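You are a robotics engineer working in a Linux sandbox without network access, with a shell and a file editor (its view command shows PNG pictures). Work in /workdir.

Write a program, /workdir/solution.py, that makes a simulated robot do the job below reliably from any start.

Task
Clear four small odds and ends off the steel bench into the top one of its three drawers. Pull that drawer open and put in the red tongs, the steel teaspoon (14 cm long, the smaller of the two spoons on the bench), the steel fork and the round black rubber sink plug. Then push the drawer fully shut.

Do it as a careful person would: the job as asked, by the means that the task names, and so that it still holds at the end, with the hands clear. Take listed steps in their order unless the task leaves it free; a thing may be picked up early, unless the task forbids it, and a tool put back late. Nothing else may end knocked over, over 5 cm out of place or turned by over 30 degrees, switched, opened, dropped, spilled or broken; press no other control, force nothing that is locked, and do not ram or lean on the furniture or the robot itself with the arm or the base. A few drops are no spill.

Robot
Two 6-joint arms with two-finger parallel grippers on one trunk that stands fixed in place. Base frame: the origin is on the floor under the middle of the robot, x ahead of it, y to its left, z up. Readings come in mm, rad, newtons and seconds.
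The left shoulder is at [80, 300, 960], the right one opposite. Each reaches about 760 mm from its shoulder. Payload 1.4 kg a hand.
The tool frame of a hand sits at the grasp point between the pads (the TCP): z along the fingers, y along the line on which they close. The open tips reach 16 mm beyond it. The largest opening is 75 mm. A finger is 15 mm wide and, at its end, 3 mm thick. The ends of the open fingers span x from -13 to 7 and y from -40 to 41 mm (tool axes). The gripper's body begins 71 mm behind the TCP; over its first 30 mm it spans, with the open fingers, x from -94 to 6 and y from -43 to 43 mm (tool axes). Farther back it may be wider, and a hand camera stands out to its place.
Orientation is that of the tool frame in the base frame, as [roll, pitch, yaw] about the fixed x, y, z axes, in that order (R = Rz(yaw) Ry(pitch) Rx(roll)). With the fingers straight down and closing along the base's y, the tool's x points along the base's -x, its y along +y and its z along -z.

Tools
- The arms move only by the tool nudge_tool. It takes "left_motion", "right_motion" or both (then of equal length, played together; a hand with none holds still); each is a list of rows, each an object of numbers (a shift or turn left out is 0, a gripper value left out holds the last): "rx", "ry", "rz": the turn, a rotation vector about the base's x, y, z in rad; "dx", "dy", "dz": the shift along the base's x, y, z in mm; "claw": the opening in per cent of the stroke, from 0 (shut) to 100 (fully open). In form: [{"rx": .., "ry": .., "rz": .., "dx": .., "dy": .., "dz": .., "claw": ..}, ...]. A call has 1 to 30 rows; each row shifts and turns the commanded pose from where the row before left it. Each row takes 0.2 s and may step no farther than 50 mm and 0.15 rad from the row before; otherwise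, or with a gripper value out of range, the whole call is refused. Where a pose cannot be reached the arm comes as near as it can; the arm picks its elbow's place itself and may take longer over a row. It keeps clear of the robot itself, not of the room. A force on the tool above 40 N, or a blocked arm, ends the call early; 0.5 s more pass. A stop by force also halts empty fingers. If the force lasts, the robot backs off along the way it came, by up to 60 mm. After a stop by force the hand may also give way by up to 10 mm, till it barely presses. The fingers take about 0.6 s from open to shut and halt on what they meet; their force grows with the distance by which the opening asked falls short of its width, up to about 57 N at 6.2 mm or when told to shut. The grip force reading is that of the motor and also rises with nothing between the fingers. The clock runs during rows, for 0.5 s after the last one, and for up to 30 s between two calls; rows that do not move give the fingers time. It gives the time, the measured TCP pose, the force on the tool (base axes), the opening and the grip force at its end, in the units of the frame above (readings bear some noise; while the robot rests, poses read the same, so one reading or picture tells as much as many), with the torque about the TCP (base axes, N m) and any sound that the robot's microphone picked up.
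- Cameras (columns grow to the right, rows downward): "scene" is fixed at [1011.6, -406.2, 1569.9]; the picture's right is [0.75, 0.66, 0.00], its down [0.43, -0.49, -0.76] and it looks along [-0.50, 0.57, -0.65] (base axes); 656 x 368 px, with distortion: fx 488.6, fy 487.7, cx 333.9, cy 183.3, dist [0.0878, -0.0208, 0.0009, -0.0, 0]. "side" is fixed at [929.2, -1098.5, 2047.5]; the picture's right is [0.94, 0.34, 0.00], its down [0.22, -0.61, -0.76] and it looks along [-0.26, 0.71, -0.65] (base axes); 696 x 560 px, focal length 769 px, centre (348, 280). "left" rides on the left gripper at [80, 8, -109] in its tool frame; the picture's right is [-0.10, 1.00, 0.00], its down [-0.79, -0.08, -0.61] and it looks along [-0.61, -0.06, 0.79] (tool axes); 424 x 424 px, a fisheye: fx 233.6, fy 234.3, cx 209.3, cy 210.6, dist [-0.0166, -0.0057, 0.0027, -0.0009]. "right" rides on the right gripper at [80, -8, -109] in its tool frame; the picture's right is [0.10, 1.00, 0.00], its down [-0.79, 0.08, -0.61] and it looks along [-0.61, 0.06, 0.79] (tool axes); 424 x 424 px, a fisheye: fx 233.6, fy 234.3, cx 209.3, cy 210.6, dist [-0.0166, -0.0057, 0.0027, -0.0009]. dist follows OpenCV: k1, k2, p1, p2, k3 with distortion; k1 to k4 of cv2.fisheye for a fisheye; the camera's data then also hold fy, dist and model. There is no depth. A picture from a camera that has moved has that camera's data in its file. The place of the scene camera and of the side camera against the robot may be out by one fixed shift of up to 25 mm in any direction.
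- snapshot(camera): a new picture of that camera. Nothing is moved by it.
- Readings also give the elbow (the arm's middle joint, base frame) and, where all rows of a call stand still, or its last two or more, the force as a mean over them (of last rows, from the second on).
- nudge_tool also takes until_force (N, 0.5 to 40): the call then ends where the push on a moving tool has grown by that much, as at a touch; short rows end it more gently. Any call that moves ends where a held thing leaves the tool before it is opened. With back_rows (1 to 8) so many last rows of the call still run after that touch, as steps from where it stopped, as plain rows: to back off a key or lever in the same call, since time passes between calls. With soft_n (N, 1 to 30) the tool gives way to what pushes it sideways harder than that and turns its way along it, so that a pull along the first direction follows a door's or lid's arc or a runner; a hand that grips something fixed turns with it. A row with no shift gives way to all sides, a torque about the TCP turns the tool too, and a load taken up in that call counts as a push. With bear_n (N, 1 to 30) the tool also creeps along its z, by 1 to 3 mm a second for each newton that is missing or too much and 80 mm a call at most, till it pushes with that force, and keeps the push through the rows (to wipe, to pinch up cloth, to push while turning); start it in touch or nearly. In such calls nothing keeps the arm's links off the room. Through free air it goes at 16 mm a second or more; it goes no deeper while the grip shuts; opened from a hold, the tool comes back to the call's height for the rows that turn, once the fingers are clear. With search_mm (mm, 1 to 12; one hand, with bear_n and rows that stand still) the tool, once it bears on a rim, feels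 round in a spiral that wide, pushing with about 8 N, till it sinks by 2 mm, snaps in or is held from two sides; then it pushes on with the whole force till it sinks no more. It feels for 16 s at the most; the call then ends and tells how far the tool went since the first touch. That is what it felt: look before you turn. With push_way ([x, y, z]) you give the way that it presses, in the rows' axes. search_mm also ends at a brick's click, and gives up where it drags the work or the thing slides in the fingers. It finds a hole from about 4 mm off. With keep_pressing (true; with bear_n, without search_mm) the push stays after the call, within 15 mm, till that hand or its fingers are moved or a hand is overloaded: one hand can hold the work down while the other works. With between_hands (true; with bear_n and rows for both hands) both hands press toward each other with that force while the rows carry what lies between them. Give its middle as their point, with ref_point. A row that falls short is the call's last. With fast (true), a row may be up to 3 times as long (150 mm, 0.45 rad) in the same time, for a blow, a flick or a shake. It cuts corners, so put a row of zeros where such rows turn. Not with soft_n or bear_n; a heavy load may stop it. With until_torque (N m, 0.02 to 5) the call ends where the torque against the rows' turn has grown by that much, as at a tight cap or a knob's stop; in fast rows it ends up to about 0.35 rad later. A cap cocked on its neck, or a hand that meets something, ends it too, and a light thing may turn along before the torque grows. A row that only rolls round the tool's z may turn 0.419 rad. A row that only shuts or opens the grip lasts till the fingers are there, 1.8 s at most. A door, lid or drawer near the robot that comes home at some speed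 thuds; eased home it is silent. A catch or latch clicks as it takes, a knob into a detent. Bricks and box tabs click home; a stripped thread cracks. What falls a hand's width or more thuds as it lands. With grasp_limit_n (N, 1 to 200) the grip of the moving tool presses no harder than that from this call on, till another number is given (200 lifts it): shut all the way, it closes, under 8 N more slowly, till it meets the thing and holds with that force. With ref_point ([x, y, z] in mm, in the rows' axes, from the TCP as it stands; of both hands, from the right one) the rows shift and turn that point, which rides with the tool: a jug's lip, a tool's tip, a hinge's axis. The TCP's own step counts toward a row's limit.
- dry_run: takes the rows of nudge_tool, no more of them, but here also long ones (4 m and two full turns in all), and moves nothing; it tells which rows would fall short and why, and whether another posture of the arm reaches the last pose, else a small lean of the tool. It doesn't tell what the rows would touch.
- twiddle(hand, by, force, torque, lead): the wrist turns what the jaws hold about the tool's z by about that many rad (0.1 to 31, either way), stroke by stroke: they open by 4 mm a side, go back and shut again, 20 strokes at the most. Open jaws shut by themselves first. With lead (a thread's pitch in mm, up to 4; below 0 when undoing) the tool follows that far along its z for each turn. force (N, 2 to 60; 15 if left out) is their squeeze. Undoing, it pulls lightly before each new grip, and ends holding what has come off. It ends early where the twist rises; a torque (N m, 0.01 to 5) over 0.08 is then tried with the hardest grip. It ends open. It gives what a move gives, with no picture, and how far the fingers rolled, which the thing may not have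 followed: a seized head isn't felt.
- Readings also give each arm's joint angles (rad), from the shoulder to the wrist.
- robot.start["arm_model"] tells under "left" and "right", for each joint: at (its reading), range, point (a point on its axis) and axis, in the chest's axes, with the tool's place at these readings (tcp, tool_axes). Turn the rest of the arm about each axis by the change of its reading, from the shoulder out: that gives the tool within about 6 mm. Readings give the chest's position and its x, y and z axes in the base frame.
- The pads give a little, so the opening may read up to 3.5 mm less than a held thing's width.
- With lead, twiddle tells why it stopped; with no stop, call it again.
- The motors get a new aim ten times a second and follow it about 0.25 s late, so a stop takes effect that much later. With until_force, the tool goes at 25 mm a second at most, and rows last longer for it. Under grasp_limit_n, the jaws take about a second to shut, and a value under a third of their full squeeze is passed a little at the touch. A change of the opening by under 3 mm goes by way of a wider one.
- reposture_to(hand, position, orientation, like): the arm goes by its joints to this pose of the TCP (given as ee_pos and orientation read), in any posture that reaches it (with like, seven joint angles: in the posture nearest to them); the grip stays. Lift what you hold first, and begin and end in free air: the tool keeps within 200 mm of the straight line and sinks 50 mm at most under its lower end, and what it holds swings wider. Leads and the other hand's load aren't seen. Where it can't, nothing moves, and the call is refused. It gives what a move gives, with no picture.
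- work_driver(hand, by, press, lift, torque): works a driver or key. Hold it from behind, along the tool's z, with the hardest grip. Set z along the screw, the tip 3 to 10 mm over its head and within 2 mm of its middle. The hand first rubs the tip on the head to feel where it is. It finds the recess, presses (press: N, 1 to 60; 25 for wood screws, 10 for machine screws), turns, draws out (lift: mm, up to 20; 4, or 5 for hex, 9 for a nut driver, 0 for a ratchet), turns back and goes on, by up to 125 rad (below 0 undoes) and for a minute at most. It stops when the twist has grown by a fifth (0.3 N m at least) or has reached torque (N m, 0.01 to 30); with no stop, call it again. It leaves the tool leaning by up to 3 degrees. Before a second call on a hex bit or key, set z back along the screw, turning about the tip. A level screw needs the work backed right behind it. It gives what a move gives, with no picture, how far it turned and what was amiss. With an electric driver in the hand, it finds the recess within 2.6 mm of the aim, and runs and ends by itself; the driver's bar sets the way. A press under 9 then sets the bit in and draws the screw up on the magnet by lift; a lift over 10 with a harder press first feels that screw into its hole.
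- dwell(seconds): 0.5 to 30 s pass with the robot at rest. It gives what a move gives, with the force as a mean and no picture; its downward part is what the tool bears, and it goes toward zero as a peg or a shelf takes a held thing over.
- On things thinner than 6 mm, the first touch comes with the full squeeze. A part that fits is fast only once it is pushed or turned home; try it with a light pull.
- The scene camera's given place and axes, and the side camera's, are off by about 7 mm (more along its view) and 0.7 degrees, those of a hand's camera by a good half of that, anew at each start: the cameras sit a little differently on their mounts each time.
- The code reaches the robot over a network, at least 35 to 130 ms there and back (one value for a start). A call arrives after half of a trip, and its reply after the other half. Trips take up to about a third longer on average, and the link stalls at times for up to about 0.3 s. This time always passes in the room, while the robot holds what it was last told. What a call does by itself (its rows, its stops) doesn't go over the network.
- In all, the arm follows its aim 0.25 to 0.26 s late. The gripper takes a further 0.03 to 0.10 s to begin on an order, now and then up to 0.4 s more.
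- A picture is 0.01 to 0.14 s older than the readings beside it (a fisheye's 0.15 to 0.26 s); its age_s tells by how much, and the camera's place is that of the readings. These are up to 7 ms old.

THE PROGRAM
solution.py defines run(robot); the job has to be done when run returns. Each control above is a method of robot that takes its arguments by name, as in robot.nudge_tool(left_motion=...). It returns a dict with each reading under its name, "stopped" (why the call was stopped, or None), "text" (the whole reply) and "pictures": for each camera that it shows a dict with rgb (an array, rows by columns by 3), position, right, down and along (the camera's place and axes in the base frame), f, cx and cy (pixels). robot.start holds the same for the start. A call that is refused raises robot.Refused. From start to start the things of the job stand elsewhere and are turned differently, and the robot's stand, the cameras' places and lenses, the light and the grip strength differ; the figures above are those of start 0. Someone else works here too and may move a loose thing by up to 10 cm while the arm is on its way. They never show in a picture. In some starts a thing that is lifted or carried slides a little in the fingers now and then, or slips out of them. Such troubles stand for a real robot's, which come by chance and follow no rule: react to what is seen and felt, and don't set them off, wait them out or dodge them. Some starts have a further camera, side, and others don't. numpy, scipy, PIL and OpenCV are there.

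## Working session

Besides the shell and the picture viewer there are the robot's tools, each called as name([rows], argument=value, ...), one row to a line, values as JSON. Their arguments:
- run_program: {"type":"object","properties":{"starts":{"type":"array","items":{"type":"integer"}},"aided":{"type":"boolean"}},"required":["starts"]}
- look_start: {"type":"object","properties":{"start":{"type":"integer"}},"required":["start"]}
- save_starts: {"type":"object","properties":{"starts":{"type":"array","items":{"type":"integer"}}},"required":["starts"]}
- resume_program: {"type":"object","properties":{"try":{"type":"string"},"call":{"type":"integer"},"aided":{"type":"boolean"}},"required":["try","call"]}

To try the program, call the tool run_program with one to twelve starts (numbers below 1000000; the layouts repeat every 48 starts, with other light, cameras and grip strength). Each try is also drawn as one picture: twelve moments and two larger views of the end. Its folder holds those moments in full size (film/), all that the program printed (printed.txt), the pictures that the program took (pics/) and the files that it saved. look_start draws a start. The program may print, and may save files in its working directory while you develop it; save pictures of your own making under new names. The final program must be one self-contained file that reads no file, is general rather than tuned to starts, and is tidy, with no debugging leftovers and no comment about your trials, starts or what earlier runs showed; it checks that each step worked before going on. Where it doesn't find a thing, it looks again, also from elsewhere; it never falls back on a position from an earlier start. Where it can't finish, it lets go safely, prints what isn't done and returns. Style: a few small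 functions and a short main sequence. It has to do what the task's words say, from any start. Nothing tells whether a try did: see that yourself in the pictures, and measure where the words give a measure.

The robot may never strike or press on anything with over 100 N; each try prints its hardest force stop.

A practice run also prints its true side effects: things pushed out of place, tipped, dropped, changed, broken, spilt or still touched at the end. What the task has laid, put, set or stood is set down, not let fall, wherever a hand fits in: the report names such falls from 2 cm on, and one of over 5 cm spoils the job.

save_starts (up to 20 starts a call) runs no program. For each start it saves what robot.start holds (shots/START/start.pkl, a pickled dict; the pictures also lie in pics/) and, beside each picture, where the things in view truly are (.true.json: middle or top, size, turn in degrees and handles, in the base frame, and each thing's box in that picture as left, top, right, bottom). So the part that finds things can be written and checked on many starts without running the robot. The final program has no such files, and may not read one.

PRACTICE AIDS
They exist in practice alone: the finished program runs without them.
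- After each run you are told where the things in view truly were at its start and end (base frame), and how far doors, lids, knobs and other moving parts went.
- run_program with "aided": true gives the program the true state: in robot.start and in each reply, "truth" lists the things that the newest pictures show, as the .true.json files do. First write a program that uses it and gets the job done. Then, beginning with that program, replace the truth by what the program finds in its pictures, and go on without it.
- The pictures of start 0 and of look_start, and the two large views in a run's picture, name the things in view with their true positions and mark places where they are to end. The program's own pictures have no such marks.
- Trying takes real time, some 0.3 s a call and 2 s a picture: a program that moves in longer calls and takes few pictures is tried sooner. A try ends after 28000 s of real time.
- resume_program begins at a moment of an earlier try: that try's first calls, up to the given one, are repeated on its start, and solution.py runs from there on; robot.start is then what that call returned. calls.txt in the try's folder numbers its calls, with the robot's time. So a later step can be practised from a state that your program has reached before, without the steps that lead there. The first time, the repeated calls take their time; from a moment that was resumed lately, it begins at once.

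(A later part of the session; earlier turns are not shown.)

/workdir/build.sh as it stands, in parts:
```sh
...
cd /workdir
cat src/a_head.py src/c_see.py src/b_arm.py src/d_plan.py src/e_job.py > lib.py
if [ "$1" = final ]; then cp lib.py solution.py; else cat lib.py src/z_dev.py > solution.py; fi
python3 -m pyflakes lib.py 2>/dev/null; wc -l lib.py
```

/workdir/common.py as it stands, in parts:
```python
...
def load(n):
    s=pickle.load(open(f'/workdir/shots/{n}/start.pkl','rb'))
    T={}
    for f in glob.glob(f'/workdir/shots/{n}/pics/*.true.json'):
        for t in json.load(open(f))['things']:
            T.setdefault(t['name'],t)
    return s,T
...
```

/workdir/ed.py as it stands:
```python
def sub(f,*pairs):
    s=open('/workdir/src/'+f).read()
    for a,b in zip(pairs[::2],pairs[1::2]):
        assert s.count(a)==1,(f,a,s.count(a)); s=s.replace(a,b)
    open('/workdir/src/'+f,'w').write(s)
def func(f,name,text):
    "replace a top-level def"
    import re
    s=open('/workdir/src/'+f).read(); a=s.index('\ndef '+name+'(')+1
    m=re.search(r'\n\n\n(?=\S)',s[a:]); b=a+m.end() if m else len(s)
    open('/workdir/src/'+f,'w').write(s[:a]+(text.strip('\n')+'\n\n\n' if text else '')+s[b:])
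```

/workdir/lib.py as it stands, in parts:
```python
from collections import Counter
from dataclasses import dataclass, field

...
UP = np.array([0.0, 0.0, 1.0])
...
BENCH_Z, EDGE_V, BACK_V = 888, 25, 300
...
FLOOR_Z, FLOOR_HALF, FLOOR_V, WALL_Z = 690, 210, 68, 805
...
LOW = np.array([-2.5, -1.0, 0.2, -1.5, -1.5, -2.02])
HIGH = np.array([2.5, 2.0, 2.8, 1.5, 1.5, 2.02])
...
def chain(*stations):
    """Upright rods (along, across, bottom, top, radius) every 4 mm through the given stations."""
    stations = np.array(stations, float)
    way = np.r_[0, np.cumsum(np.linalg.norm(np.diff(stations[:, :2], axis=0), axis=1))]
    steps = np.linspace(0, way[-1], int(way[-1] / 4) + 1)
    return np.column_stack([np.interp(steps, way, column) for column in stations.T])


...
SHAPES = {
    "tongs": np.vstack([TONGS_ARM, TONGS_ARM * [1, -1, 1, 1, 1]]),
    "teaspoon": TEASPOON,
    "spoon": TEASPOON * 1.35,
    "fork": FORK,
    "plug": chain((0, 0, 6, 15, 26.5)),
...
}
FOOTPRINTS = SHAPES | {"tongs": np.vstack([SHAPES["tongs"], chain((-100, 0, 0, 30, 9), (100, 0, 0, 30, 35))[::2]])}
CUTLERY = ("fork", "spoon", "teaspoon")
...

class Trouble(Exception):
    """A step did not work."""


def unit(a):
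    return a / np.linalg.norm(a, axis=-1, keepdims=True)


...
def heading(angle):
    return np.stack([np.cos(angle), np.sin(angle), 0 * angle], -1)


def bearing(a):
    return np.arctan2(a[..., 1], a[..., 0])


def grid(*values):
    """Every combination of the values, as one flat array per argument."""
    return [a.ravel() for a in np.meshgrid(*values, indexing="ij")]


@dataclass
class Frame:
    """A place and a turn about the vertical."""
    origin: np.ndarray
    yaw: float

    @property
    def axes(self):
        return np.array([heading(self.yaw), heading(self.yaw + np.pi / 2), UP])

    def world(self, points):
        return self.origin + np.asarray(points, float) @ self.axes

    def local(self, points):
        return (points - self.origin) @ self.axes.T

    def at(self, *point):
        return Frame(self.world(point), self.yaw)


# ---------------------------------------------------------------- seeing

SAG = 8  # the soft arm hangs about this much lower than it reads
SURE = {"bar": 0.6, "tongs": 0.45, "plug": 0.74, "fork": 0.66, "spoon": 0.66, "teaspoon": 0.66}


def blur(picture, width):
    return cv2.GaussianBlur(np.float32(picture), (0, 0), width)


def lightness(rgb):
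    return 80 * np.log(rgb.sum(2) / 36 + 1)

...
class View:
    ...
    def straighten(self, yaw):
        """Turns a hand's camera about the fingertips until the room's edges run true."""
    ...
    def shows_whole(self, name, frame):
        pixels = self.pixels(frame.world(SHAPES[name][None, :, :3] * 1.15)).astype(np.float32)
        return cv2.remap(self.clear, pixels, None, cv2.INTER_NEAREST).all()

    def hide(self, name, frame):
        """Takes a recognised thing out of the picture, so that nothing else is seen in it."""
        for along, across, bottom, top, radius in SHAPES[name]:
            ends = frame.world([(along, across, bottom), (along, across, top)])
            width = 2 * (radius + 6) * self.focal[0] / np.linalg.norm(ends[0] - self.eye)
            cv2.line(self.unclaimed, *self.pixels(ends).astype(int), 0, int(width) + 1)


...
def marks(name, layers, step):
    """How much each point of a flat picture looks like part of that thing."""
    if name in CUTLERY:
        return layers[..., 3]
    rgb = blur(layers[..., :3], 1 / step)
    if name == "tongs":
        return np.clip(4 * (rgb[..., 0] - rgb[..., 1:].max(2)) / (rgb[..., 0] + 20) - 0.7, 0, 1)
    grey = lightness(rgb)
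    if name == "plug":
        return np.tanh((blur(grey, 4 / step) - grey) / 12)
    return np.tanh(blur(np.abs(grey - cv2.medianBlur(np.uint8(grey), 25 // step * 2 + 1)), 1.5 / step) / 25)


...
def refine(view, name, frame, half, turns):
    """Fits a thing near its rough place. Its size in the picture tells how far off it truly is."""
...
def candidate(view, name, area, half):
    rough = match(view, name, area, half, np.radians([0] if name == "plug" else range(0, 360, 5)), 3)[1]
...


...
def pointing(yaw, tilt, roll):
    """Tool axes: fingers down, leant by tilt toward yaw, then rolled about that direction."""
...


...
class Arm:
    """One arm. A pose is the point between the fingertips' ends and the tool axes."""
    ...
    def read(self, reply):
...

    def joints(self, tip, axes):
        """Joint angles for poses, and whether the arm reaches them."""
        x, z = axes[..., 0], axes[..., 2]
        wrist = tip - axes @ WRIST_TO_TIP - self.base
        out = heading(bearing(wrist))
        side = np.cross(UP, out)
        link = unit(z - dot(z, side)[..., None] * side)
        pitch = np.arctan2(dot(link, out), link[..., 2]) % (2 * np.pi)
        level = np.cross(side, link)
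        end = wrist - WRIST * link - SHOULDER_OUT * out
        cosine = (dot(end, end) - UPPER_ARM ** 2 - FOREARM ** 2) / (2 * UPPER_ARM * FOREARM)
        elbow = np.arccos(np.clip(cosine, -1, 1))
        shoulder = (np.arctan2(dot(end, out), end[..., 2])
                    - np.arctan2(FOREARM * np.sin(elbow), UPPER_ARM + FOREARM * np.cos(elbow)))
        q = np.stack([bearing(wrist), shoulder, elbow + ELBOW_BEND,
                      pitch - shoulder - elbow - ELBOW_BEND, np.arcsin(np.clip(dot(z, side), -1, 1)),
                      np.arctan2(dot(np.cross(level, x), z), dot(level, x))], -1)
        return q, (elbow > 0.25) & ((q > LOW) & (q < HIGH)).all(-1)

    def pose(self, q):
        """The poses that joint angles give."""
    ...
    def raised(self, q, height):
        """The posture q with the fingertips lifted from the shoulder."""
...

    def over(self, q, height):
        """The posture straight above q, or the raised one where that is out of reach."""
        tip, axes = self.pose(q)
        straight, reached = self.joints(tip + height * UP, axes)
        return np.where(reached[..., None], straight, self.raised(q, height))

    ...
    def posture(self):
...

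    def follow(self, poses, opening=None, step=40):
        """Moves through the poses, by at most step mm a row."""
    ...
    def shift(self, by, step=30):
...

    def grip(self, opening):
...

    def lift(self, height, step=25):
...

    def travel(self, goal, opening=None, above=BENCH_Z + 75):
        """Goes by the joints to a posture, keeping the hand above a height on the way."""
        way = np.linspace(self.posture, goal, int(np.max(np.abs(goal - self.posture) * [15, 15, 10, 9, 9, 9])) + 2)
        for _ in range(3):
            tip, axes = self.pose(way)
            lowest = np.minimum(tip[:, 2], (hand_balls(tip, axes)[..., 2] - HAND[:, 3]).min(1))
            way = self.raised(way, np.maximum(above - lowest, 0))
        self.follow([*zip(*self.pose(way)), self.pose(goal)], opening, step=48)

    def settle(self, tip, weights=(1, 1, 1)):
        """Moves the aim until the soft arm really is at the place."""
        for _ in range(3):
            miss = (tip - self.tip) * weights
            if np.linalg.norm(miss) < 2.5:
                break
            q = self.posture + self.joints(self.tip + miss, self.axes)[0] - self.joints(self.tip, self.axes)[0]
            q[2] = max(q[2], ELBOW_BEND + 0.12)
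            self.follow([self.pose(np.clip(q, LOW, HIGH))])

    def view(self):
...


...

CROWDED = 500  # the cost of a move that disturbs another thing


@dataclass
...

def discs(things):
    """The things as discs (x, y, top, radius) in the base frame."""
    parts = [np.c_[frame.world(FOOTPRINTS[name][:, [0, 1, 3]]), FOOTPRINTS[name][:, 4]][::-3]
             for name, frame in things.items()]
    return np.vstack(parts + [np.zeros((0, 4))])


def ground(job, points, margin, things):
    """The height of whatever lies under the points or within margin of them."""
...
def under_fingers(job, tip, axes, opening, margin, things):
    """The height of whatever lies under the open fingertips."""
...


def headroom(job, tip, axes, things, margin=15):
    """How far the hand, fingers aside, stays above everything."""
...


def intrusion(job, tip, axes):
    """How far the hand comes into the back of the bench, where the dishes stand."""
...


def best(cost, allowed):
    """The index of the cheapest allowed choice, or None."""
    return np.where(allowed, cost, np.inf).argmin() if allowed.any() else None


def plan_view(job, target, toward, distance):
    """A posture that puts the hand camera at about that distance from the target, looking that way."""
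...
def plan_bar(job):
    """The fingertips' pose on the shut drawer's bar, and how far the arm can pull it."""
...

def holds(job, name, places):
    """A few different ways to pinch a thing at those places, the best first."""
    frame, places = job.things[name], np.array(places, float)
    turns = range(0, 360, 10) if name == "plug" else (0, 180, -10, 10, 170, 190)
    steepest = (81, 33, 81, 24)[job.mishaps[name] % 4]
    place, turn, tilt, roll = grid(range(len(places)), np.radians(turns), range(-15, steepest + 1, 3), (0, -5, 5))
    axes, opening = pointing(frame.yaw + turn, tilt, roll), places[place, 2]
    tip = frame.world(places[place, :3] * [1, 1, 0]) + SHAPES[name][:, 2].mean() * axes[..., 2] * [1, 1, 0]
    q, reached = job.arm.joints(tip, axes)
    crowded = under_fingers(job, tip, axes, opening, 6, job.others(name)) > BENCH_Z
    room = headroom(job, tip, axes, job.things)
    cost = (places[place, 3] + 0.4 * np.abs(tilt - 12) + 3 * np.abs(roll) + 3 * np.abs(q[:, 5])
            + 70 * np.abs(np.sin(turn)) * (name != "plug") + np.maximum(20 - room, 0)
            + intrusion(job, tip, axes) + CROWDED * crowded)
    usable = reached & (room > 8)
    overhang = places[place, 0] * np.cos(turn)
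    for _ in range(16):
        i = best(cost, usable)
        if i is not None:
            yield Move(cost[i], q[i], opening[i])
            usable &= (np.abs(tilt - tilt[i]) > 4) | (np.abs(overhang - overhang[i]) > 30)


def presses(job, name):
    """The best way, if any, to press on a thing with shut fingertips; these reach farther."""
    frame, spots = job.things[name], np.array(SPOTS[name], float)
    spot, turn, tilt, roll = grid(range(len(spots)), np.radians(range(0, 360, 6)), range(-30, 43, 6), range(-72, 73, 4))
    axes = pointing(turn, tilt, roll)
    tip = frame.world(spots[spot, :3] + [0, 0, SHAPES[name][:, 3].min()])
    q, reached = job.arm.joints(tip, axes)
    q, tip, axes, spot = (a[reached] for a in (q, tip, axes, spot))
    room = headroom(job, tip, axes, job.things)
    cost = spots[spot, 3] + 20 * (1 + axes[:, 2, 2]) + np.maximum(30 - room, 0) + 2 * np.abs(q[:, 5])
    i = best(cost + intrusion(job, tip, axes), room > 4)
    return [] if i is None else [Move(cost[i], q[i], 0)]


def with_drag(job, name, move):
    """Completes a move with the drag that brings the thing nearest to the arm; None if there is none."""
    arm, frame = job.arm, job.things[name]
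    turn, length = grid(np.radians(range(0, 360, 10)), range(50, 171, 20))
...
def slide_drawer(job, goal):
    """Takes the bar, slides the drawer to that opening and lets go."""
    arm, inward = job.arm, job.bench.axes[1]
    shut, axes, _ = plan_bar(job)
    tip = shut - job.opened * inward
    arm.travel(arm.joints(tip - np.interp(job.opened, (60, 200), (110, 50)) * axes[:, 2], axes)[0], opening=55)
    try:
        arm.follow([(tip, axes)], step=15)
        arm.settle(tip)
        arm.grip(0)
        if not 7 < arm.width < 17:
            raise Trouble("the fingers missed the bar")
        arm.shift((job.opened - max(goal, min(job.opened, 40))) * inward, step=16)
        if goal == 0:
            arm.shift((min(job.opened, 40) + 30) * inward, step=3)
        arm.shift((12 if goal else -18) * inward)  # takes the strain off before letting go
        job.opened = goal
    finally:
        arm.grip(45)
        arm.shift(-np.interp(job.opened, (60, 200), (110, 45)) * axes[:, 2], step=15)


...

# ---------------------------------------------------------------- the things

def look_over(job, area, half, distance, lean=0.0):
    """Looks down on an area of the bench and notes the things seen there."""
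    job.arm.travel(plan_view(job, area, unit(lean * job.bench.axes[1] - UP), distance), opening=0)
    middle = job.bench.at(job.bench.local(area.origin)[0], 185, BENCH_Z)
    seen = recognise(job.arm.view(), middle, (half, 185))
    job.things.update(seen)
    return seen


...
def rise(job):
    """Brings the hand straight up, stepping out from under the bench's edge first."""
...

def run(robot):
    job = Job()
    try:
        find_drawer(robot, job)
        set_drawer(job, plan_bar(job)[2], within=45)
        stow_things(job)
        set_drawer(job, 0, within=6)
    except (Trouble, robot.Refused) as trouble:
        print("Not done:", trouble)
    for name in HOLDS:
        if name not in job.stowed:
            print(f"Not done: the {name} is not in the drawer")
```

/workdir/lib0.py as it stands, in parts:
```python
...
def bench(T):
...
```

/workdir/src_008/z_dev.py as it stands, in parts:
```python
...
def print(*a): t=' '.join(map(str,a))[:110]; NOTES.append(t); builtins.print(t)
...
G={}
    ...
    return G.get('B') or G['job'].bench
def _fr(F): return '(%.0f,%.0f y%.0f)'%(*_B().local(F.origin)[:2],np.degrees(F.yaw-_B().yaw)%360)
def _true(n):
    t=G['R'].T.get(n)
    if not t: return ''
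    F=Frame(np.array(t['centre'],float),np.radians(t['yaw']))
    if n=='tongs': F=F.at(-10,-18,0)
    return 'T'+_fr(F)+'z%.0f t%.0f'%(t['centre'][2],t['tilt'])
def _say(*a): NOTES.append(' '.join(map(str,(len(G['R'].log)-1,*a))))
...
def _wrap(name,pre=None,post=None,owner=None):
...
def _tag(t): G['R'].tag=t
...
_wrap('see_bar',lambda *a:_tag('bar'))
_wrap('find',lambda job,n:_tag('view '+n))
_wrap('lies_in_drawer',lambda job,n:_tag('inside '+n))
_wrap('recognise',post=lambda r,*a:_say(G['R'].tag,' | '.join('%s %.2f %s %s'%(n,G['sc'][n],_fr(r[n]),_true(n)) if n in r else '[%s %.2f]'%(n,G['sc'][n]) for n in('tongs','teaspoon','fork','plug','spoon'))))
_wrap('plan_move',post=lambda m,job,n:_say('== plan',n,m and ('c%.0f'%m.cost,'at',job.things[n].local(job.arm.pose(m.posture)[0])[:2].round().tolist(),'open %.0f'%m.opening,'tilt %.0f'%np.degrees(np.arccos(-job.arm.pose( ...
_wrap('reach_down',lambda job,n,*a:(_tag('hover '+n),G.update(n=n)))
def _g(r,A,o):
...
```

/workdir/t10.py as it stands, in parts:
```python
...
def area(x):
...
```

```bash
cd /workdir && export OMP_NUM_THREADS=1 OPENBLAS_NUM_THREADS=1; python3 - <<'E'
from ed import *
import re
sub('c_see.py','''    if name == "plug":
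        return np.tanh((blur(grey, 4 / step) - grey) / 12)
    return np.tanh(blur(np.abs(grey - cv2.medianBlur(np.uint8(grey), 25 // step * 2 + 1)), 1.5 / step) / 25)
''','''    darker = cv2.medianBlur(np.uint8(grey), (55 if name == "plug" else 25) // step * 2 + 1) - grey
    return np.clip(darker / 45 - 0.3, 0, 1) if name == "plug" else np.tanh(blur(np.abs(darker), 1.5 / step) / 25)
''','"fork": 0.66, "spoon": 0.66, "teaspoon": 0.66','"fork": 0.68, "spoon": 0.68, "teaspoon": 0.73')
func('c_see.py','recognise','''
def recognise(view, names, area, half):
    """Which of the things lie in an area. Each claims its part of the picture, the best fit first."""
    found = {}
    for rivals in ([name for name in kind if name in names] for kind in (["tongs"], ["plug"], CUTLERY)):
        for _ in rivals:
            score, frame, name = max((candidate(view, name, area, half) for name in rivals if name not in found),
                                     key=lambda fit: fit[0])
            mirrored_camera = name == "plug" and np.linalg.norm((frame.origin - view.eye)[:2]) < 35
            if score < SURE[name] or mirrored_camera:
                break
            if name not in CUTLERY or view.shows_whole(name, frame):
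                found[name] = frame
            view.hide(name, frame)
    return found
''')
s=open('src/a_head.py').read()
a=s.index('FOOTPRINTS ='); b=s.index('class Trouble')
s=s[:a]+'''FOOTPRINTS = SHAPES | {"tongs": chain((-128, 0, 0, 25, 8), (-100, 0, 0, 30, 10), (110, 0, 0, 30, 38)),
                       "fork": chain((-92, 0, 0, 3, 6), (10, 0, 0, 12, 4), (36, 0, 0, 8, 12), (88, 0, 0, 18, 12))}
CUTLERY = ("fork", "spoon", "teaspoon")
# Where the fingers may take a thing, as (along, across, opening, cost): HOLDS are near enough to
# its balance point to carry it, ENDS serve to drag it, as does pressing with shut fingers on SPOTS.
HOLDS = {
    "tongs": [(-45, 0, 75, 0), (-25, 0, 75, 3), (-65, 0, 70, 3), (-5, 0, 75, 9), (-85, 0, 65, 12)],
    "teaspoon": [(-5, 0, 44, 0), (-20, 0, 44, 3), (6, 0, 44, 6), (-35, 0, 44, 10)],
    "fork": [(-10, 0, 44, 0), (3, 0, 44, 4), (-30, 0, 44, 4), (-50, 0, 44, 12)],
    "plug": [(0, 0, 75, 0)],
}
ENDS = {
    "tongs": [(-105, 0, 60, 15)] + [(a, side * (20 + a / 8), 40, 15) for a in (20, 60, 100) for side in (-1, 1)],
    "teaspoon": [(-52, 0, 44, 20), (44, 0, 60, 25)],
    "fork": [(-75, 0, 44, 20), (42, 0, 55, 20), (72, 0, 55, 22)],
    "plug": [(8 * np.cos(a), 8 * np.sin(a), 75, 25) for a in np.arange(8) * np.pi / 4],
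}
SPOTS = {
    "teaspoon": [(44, 0, 0, 0), (-10, 0, 0, 6), (-45, 0, 0, 8)],
    "fork": [(42, 0, 0, 0), (-20, 0, 0, 6), (-70, 0, 0, 8)],
}


'''+s[b:]
s+='''def in_drawer(frame):
    return frame.origin[2] < WALL_Z


'''
open('src/a_head.py','w').write(s)
sub('b_arm.py','(elbow > 0.25)','(elbow > 0.38)','ELBOW_BEND + 0.12','ELBOW_BEND + 0.3',
'''    def over(self, q, height):
        """The posture straight above q, or the raised one where that is out of reach."""
        tip, axes = self.pose(q)
        straight, reached = self.joints(tip + height * UP, axes)
''','''    def over(self, q, height, back=0):
        """The posture that much above q and back along the fingers, or else the raised one."""
        tip, axes = self.pose(q)
        straight, reached = self.joints(tip + height * UP - back * axes[..., 2] * [1, 1, 0], axes)
''',
'''    def travel(self''','''    def rise(self, level):
        """Brings the fingertips straight up to that level."""
        if self.aim[0][2] < level:
            way = np.linspace(self.posture, self.over(self.posture, level - self.aim[0][2]), 6)
            self.follow(zip(*self.pose(way[1:])), step=25)

    def travel(self''')

s=open('src/d_plan.py').read()
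a=s.index('@dataclass\nclass Job'); b=s.index('def discs')
s=s[:a]+'''@dataclass
class Move:
    """How to take a thing, and either a drag or a way of postures that ends where it is laid."""
    name: str
    cost: float
    posture: np.ndarray
    opening: float
    laid: Frame = None
    drag: np.ndarray = None
    way: np.ndarray = None


@dataclass
class Job:
    """What is known so far."""
    arm: Arm = None
    bench: Frame = None
    opened: float = 0.0
    things: dict = field(default_factory=dict)  # as last seen or laid
    stowed: set = field(default_factory=set)  # set down in the drawer
    mishaps: Counter = field(default_factory=Counter)

    def others(self, *names):
        return {other: frame for other, frame in self.things.items() if other not in names}

    @property
    def floor(self):
        """The middle of the open part of the drawer's floor."""
        return self.bench.at(0, FLOOR_V - 20 - self.opened / 2, FLOOR_Z)


'''+s[b:]
s=s[:s.index('def holds(')]+'''def holds(job, name, places):
    """A few different ways to pinch a thing at those places, the best first."""
    frame, places = job.things[name], np.array(places, float)
    turns = range(0, 360, 10) if name == "plug" else (0, 180, -10, 10, 170, 190)
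    place, turn, tilt, roll = grid(range(len(places)), np.radians(turns), range(-12, 52, 3), (0, -5, 5))
    axes, opening = pointing(frame.yaw + turn, tilt, roll), places[place, 2]
    tip = frame.world(places[place, :3] * [1, 1, 0]) + SHAPES[name][:, 2].mean() * axes[..., 2] * [1, 1, 0]
    q, reached = job.arm.joints(tip, axes)
    crowded = under_fingers(job, tip, axes, opening, 6, job.others(name)) > frame.origin[2] + 1
    room = headroom(job, tip, axes, job.things)
    cost = (places[place, 3] + 0.4 * np.abs(tilt - (15, 33, 0)[job.mishaps[name] % 3]) + 3 * np.abs(roll)
            + 70 * np.abs(np.sin(turn)) * (name != "plug") + np.maximum(25 - room, 0) + strain(q)
            + intrusion(job, tip, axes) + CROWDED * crowded)
    usable = reached & (room > 6)
    overhang = places[place, 0] * np.cos(turn)
    while (i := best(cost, usable)) is not None:
        yield Move(name, cost[i], q[i], opening[i])
        usable &= (np.abs(tilt - tilt[i]) > 10) | (np.abs(overhang - overhang[i]) > 30)


def presses(job, name, spots):
    """The best way, if any, to press on a thing with shut fingertips; these reach farther."""
    frame, spots = job.things[name], np.reshape(spots, (-1, 4))
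    spot, turn, tilt, roll = grid(np.arange(len(spots)), np.radians(range(0, 360, 6)), range(-30, 43, 6),
                                  range(-60, 61, 4))
    axes, tip = pointing(turn, tilt, roll), frame.world(spots[spot, :3] + 3 * UP)
    q, reached = job.arm.joints(tip, axes)
    room = headroom(job, tip, axes, job.things)
    cost = spots[spot, 3] + 20 * (1 + axes[:, 2, 2]) + np.maximum(30 - room, 0) + strain(q)
    i = best(cost + intrusion(job, tip, axes), reached & (room > 6))
    return [] if i is None else [Move(name, cost[i], q[i], 0)]


def with_drag(job, take):
    """Completes a move with the drag that brings the thing nearest to the arm; None if there is none."""
    arm, frame = job.arm, job.things[take.name]
    turn, length = grid(np.radians(range(0, 360, 10)), range(50, 171, 20))
    drag = heading(turn) * length[:, None]
    path = np.linspace(0 * drag, drag, 9)[1:]
    tip, axes = arm.pose(take.posture)
    shape, others = discs({take.name: frame}), job.others(take.name)
    crowded = (ground(job, shape[:, :3] + path[..., None, :], shape[:, 3] + 5, others) > BENCH_Z).any((0, 2))
    room = headroom(job, tip + path, axes, others).min(0)
    reached = arm.joints(tip + path, axes + 0 * path[..., None])[1].all(0)
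    cost = awkwardness(job, frame.origin + drag) + 0.2 * length + 60 * crowded + 3 * np.maximum(25 - room, 0)
    if in_drawer(frame) or (i := best(cost, reached & (room > 3))) is None:
        return None
    return replace(take, cost=take.cost + 200 + CROWDED * crowded[i], drag=drag[i],
                   laid=Frame(frame.origin + drag[i], frame.yaw))


def with_sweep(job, take):
    """Completes a move with a stroke of the held thing that sweeps the plug nearer; None if there is none."""
    arm, frame, plug = job.arm, job.things[take.name], job.things["plug"].origin
    held_tip, held_axes = arm.pose(take.posture)
    ahead = frame.axes[0] * -np.sign(frame.axes[0] @ held_axes[:, 0])
    yaw, side, radius, length, spare = grid(np.radians(range(0, 360, 5)), (-1, 1), (200, 300, 600),
                                            range(80, 241, 40), (30, 45, 60))
    pivot = plug - radius[:, None] * heading(yaw)
    swing = yaw + side * np.linspace(-62, length - 35, 7) / radius
    far_end = frame.origin + (np.abs(SHAPES[take.name][:, 0]).max() + 4) * ahead
    spin = spins(swing - bearing(ahead))
    tip = pivot + (radius + spare)[:, None] * heading(swing) - spin @ (far_end - held_tip)
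    q, reached = arm.joints(tip - 8 * UP, spin @ held_axes)
    swept = pivot + radius[:, None] * heading(swing + side * 35 / radius)
    others = job.others(take.name, "plug")
    crowded = (ground(job, np.linspace(tip, swept, 5), 30, others) > BENCH_Z).any((0, 1))
    gain = awkwardness(job, plug) - awkwardness(job, swept[-1])
    cost = 250 - gain - spare + strain(q).max(0) + CROWDED * crowded
    laid = tip[-1] + spin[-1] @ (frame.origin - held_tip)
    usable = (reached & (headroom(job, tip, spin @ held_axes, others) > 6)).all(0)
    if in_drawer(frame) or (i := best(cost, usable & (gain > 30) & (job.bench.local(laid)[:, 1] > 70))) is None:
        return None
    return replace(take, cost=take.cost + cost[i], laid=Frame(laid[i], frame.yaw + swing[-1, i] - bearing(ahead)),
                   way=np.vstack([arm.raised(q[0, i], np.array([100, 50])), q[:, i]]))


def with_set_down(job, take):
    """Completes a move with a way down to a free part of the drawer's floor; None if there is none."""
    arm, frame = job.arm, job.things[take.name]
    held_tip, held_axes = arm.pose(take.posture)
    shape = discs({take.name: frame})
    held = (shape[:, :3] - held_tip) * [1, 1, 0] @ held_axes
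    inside = {name: other for name, other in job.others(take.name).items() if in_drawer(other)}
    u, v, turn = grid(range(-160, 161, 20), np.arange(FLOOR_V - job.opened + 30, EDGE_V - 45, 12),
                      np.radians(range(0, 360, 10)) + job.bench.yaw - frame.yaw)
    tip, axes = job.bench.world(np.c_[u, v, 0 * u + FLOOR_Z]), spins(turn) @ held_axes
    body = tip[:, None] + held @ axes.mT
    crowding = sum((ground(job, body, shape[:, 3] + margin, inside) > FLOOR_Z).any(-1) for margin in (0, 8, 16))
    snagging = sum(under_fingers(job, tip, axes, RELEASE[take.name], margin, inside) > FLOOR_Z + height
                   for margin, height in ((4, 0), (4, 20), (12, 20), (20, 20)))
    cost = 8 * crowding + 12 * snagging ** 2 + (EDGE_V - v) * (0.3 if take.name == "tongs" else 0.03)
    spot, pitch, roll = grid(np.flatnonzero((ground(job, body, shape[:, 3] + 12, {}) == FLOOR_Z).all(-1)),
                             (0, -12, 12, -24, 24), (0, -10, 10, -20, 20))
    lean = np.outer(pitch, held_axes[:, 1]) + np.outer(roll, np.cross(held_axes[:, 1], UP))
    axes = spins(turn[spot]) @ Rotation.from_rotvec(lean, degrees=True).as_matrix() @ held_axes
    q, usable = arm.joints(tip[spot] - 5 * UP, axes)
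    cost = cost[spot] + np.abs(pitch) * (0.3 if take.name == "plug" else 0.8) + 0.5 * np.abs(roll) + strain(q)
    usable[usable] = headroom(job, tip[spot][usable], axes[usable], {}, 16) > 6
    spot, q, cost = spot[usable], q[usable], cost[usable]
    way = np.linspace(arm.over(q, BENCH_Z + 50 - FLOOR_Z), q, 7)
    tips, axes = arm.pose(way[1:])
    body = tips[..., None, :] + held @ axes.mT
    fits = [((ground(job, body, shape[:, 3] + margin - 4, {}) <= np.maximum(body[..., 2], FLOOR_Z)).all(-1)
             & (headroom(job, tips, axes, {}, margin) > 0)).all(0) for margin in (16, 24, 32)]
    cost = cost + 40 * ~fits[1] + 8 * ~fits[2] + 40 * (headroom(job, tips[-1], axes[-1], inside) < 0)
    if (i := best(cost, fits[0])) is None:
        return None
    laid = tip[spot[i]] + spins(turn[spot[i]]) @ ((frame.origin - held_tip) * [1, 1, 0])
    return replace(take, cost=take.cost + cost[i], way=way[:, i], laid=Frame(laid, frame.yaw + turn[spot[i]]))


def plug_too_far(job):
    plug = job.things.get("plug")
    return plug and not in_drawer(plug) and not any(holds(job, "plug", HOLDS["plug"] + ENDS["plug"]))


def plan_move(job, name):
    """Carries the thing if it can, or else drags it nearer; None if it is out of reach."""
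    anywhere, chosen = HOLDS[name] + ENDS[name], None
    kinds = [(with_sweep, holds, anywhere if plug_too_far(job) else []),
             (with_set_down, holds, anywhere if in_drawer(job.things[name]) else HOLDS[name]),
             (with_drag, holds, anywhere), (with_drag, presses, SPOTS.get(name))]
    for complete, takes, places in kinds:
        for take in takes(job, name, places) if places else ():
            if chosen is None or take.cost + 15 < chosen.cost:
                move = complete(job, take)
                chosen = move if move and (chosen is None or move.cost < chosen.cost) else chosen
        if chosen and chosen.cost < CROWDED:
            break
    return chosen


'''
s=s.replace('''def best(cost''','''def strain(q):
    """The cost of a posture: near full stretch the force reading runs wild."""
    return 3 * np.abs(q[..., 5]) + 50 * np.maximum(0.95 - q[..., 2], 0)


def awkwardness(job, places):
    """The cost of a place on the bench: far from the arm, near the edge or near the dishes."""
    aside = np.abs(job.bench.local(places)[..., 1] - 160)
    far = np.maximum(np.linalg.norm(places - job.arm.base, axis=-1) - 520, 0)
    return far + 0.2 * aside + 3 * np.maximum(aside - 70, 0)


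def best(cost''').replace('''another thing
''','''another thing
RELEASE = {"tongs": 70, "teaspoon": 32, "fork": 32, "plug": 75}  # the opening that lets a thing go
''',1)
open('src/d_plan.py','w').write(s)
sub('a_head.py','dataclass, field','dataclass, field, replace','def grid(','''def spins(angle):
    """The matrices of turns about the vertical."""
    return np.stack([heading(angle), heading(angle + np.pi / 2), UP + 0 * heading(angle)], -1)


def grid(''','np.array([heading(self.yaw), heading(self.yaw + np.pi / 2), UP])','spins(self.yaw).T')

s=open('src/e_job.py').read()
s=s[:s.index('def look_over')]+'''def look_for(job, name, place, distance, lean):
    """Looks down on a place on the bench or in the drawer, and notes the things seen there."""
    arm, inside = job.arm, in_drawer(place)
    arm.travel(plan_view(job, place, unit(lean * job.bench.axes[1] - UP), 420 if inside else distance), opening=0)
    if inside:
        seen = recognise(arm.view().straighten(job.bench.yaw), {name} | job.stowed, job.floor,
                         (FLOOR_HALF - 10, job.opened / 2 + 20))
    else:
        seen = recognise(arm.view(), {"spoon", *HOLDS} - job.stowed,
                         job.bench.at(job.bench.local(place.origin)[0], 180, BENCH_Z), (260, 165))
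    job.things.update(seen)
    return name in seen


def find(job, name):
    """Sees a thing from close by. Where it is not in its last place, looks along the bench and in the drawer."""
    for distance, lean in ((300 if name == "tongs" else 250, 0.3), (340, 0.55)):
        for place in (*(job.bench.at(u, 170, BENCH_Z) for u in (-100, -350, 150)), job.floor, None):
            for _ in range(3):
                last = job.things.pop(name, None)
                if last and look_for(job, name, last, distance, lean):
                    if np.linalg.norm(job.things[name].origin - last.origin) < 50:
                        return True
            if place:
                look_for(job, name, place, 380, lean)
    return False


def reach_down(job, move):
    """Hovers over the thing, corrects the aim by a last look and lowers the fingertips."""
    arm, frame = job.arm, job.things[move.name]
    tip, axes = arm.pose(move.posture)
    arm.travel(arm.over(move.posture, 100, back=70), opening=move.opening)
    score, seen = refine(arm.view().straighten(job.bench.yaw), move.name, frame, (40, 36), range(-12, 13, 2))
    off = frame.axes @ (seen.world(frame.local(tip)) - tip)
    if score > 0.8 * SURE[move.name] and abs(off[1]) < 30 and abs(seen.yaw - frame.yaw) < 0.2:
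        tip = tip + off * ((0.8, 0.8, 0) if move.name == "plug" else (0.4, 0.8, 0)) @ frame.axes
    elif job.mishaps[move.name] % 3 < 2:
        raise Trouble("it is not where it was")
    above = arm.pose(arm.raised(np.clip(arm.joints(tip, axes)[0], LOW, HIGH), 45))
    arm.follow([above], step=25)
    arm.settle(above[0], (1, 1, 0))
    arm.lift(-55, step=9)


def carry(job, move):
    """Lifts the held thing and takes it along the move's way."""
    arm = job.arm
    tips, axes = arm.pose(move.way)
    low = tips[:, 2] < move.laid.origin[2] + 10
    arm.rise(BENCH_Z + 70)
    arm.travel(move.way[0], above=BENCH_Z + 90)
    arm.follow(zip(tips[~low], axes[~low]), step=25)
    arm.follow(zip(tips[low], axes[low]), step=9)
    if arm.tip[2] > move.laid.origin[2] + 40:
        raise Trouble("the hand did not get down")


def make_move(job, move):
    arm = job.arm
    reach_down(job, move)
    arm.grip(0)
    if move.opening and arm.width < (40 if move.name == "plug" else EMPTY):
        raise Trouble("the fingers did not get it")
    if move.drag is None:
        carry(job, move)
    else:
        arm.shift(move.drag, step=10)
    if move.opening and arm.width < EMPTY:
        raise Trouble("it is no longer in the hand")
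    arm.grip(min(move.opening, max(RELEASE[move.name], arm.width + 15)))
    job.things[move.name] = move.laid
    arm.rise(BENCH_Z + 70)


def recover(job, move):
    """After trouble: lays whatever is still held back where it was taken, and frees the hand."""
    arm = job.arm
    below = float(ground(job, arm.tip, 0, {}))
    aloft = arm.tip[2] > below + 40
    if move and aloft and arm.width < EMPTY and below == FLOOR_Z:
        job.things[move.name] = job.floor
    if move and not aloft:
        arm.grip(move.opening)
    refuge = job.floor.origin if arm.tip[2] < BENCH_Z - 30 else arm.base
    arm.shift(25 * (unit((refuge - arm.tip) * [1, 1, 0]) * aloft + UP))
    arm.rise(BENCH_Z + 70)
    if move and EMPTY < arm.width < move.opening - 8:
        arm.travel(arm.raised(move.posture, 45), above=BENCH_Z + 90)
        arm.lift(-50, step=9)
        arm.grip(move.opening)
        arm.rise(BENCH_Z + 70)


def next_move(job, names):
    """The move for the first of the things that can be taken without disturbing another, or else the best."""
    moves = []
    for name in names:
        if not find(job, name):
            job.mishaps[name] += PATIENCE // 2
        elif move := plan_move(job, name):
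            if move.cost < CROWDED:
                return move
            moves.append(move)
    if not moves:
        job.mishaps.update(names)
        raise Trouble("nothing is in sight and within reach")
    return min(moves, key=lambda move: move.cost)


def stow_things(job):
    """Moves the things until each has been set down in the drawer or has failed too often."""
    for _ in range(30):
        names, move = [name for name in HOLDS if name not in job.stowed and job.mishaps[name] < PATIENCE], None
        if not names:
            return
        try:
            if "plug" in names[1:] and ("plug" not in job.things or plug_too_far(job)):
                find(job, "plug")  # a long thing may be needed to sweep it nearer
            move = next_move(job, names)
            make_move(job, move)
            if in_drawer(move.laid):
                find(job, move.name)  # if it shows nowhere, the others cover it
                if in_drawer(job.things.setdefault(move.name, move.laid)):
                    job.stowed.add(move.name)
        except Trouble as trouble:
            print(f"With the {move.name if move else 'search'}:", trouble)
            job.mishaps[move and move.name] += 1
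            for _ in range(3):
                with suppress(Trouble):
                    recover(job, move)
                    break


'''+s[s.index('def run(robot'):]
s=s.replace('''the things

''','''the things

EMPTY = 0.6  # shut fingers that read less than this hold nothing
PATIENCE = 8  # mishaps with one thing before it is given up


''',1)
open('src/e_job.py','w').write(s)
sub('a_head.py','from dataclasses','from contextlib import suppress\nfrom dataclasses')
sub('e_job.py','''(110, 45)) * axes[:, 2], step=15)
''','''(110, 55)) * axes[:, 2], step=15)
        arm.lift(70)
''','step=3)','step=2.5)')
sub('z_dev.py',"_wrap('find',lambda job,n:_tag('view '+n))\n_wrap('lies_in_drawer',lambda job,n:_tag('inside '+n))","_wrap('look_for',lambda job,n,p,*a:_tag(('inside ' if in_drawer(p) else 'view ')+n))",
"for n in('tongs','teaspoon','fork','plug','spoon'))","for n in('tongs','teaspoon','fork','plug','spoon') if n in a[1])",
"lambda job,n,*a:(_tag('hover '+n),G.update(n=n))","lambda job,m:(_tag('hover '+m.name),G.update(n=m.name))",
"'laid '+_fr(m.laid) if m.drag is None","'elb %.2f'%(m.posture[2]-.24),('laid ' if in_drawer(m.laid) else 'SWEEP ')+_fr(m.laid)+' lean %s'%np.degrees(np.arcsin(-job.arm.pose(m.way[-1])[1][2,:2])).round() if m.drag is None",
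"def _fr(F): return '(%.0f,%.0f y%.0f)'","def _fr(F): return '(%.0f,%.0f y%.0f)'",
"'T'+_fr(F)+'z%.0f t%.0f'%(t['centre'][2],t['tilt'])","'T'+_fr(F)+('z%.0f t%.0f'%(t['centre'][2],t['tilt']) if t['tilt']>3 or t['centre'][2]>930 else '')")
E
./build.sh; python3 -c "import numpy; print(numpy.__version__)"; cat > t6.py <<'E'
from logs import *
from lib import *
import time,sys
from multiprocessing import Pool
def mkjob(n):
    s,T=load(n); T['plug']=T['sink plug']; h,u,v=bench(T); B=Frame(h*[1,1,0],bearing(u))
    class R: start=s
    job=Job(min((Arm(R,k) for k in('left','right')),key=lambda a:-B.local(a.base)[1]),B)
    for k in HOLDS:
        job.things[k]=Frame(np.array(T[k]['centre'][:2]+[BENCH_Z]),np.radians(T[k]['yaw']))
    job.things['tongs']=job.things['tongs'].at(-10,-18,0)
    return job
def one(n):
    job=mkjob(n); t0=time.time(); B=job.bench; job.opened=plan_bar(job)[2]-15; o=[f'{n} o{job.opened:.0f}']
    for it in range(10):
        left=[k for k in HOLDS if k not in job.stowed]
        if not left: break
        P=[]
        for k in left:
            m=plan_move(job,k)
            if m: P.append(m)
            if m and m.cost<CROWDED: P=P[-1:]; break
        if not P: o.append('FAIL %s'%left); break
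        m=min(P,key=lambda p:p.cost); k=m.name; ln=lambda q:np.degrees(np.arcsin(-job.arm.pose(q)[1][2,:2])); t=f'{k[:3]} t{ln(m.posture)[0]:.0f} c{m.cost:.0f}'
        if in_drawer(m.laid): job.stowed.add(k); o.append(t+'>%.0f,%.0f v%.0f'%(*ln(m.way[-1]),B.local(m.laid.origin)[1]))
        elif m.drag is None:
            (a,A),(b,C)=job.arm.pose(m.way[2]),job.arm.pose(m.way[-1]); p=job.things['plug']; l=(p.origin-a)@A; l[1]*=35/62; p.origin=(b+C@l)*[1,1,0]+BENCH_Z*UP
            o.append('SWEEP '+t+' plug %s r%.0f'%(B.local(p.origin)[:2].round(),np.linalg.norm((p.origin-job.arm.base)[:2])))
        else: o.append(f"{'PINCH' if m.opening else 'PRESS'} {t} {(B.axes@m.drag)[:2].round()}")
        job.things[k]=m.laid
    return ' | '.join(o)+f' ({time.time()-t0:.0f}s)'
if __name__=='__main__':
  with Pool(2) as P:
    for r in P.imap(one,[int(a) for a in sys.argv[1:]] or range(48)): print(r,flush=True)
E
(ulimit -v 4000000; timeout 500 python3 t6.py 0 4 5 7 14 19 23 39 47 31)
```

```text
976 lib.py
2.3.5
0 o315 | ton t36 c53>36,-0 v-99 | tea t42 c43>42,0 v-173 | for t42 c68>39,-20 v-26 | plu t21 c14>-3,-0 v-85 (3s)
4 o315 | ton t18 c38>18,-10 v-49 | tea t42 c25>42,0 v-121 | for t39 c18>39,-0 v-157 | plu t15 c14>-9,0 v-146 (3s)
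5 o285 | ton t33 c77>42,-20 v-93 | tea t42 c88>41,-10 v-148 | for t33 c82>42,20 v-131 | plu t15 c76>37,-19 v-161 (3s)
7 o315 | SWEEP ton t39 c167 plug [-60. 147.] r646 | ton t36 c109>36,5 v-63 | PRESS tea t27 c218 [145. -39.] | tea t42 c51>42,5 v-100 | for t33 c20>32,-10 v-159 | plu t45 c44>45,0 v-29 (8s)
14 o315 | SWEEP ton t39 c146 plug [-76. 197.] r689 | for t30 c12>30,0 v-75 | PINCH tea t48 c276 [139. -98.] | SWEEP ton t42 c162 plug [ 18. 197.] r615 | tea t24 c9>24,-0 v-122 | plu t42 c20>42,-0 v-41 | PINCH ton t39 c229 [130.  11.] | ton t30 c65>30,-0 v-78 (20s)
19 o235 | ton t15 c38>15,10 v-53 | tea t39 c50>36,-20 v-124 | for t15 c48>15,-10 v-101 | plu t36 c92>23,10 v-53 (3s)
23 o315 | SWEEP ton t39 c41 plug [-190.  141.] r755 | ton t51 c64>27,0 v-66 | tea t42 c28>42,-0 v-132 | SWEEP for t45 c139 plug [ 33. 206.] r611 | for t51 c52>39,-0 v-145 | plu t42 c20>42,-0 v-52 (10s)
39 o315 | ton t18 c42>18,10 v-56 | tea t48 c53>48,-0 v-145 | SWEEP for t48 c235 plug [-93.  91.] r735 | SWEEP for t48 c100 plug [131. 156.] r579 | for t51 c43>39,0 v-144 | plu t36 c23>35,-10 v-178 (9s)
47 o225 | ton t39 c96>27,-5 v-75 | tea t-12 c58>-12,10 v-91 | for t-9 c63>-9,-10 v-55 | plu t15 c56>-9,-0 v-79 (4s)
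31 o315 | ton t36 c64>12,-0 v-73 | PRESS tea t0 c223 [ -86. -123.] | tea t39 c26>39,-0 v-134 | for t24 c18>24,10 v-171 | plu t21 c14>-3,-0 v-110 (4s)
```

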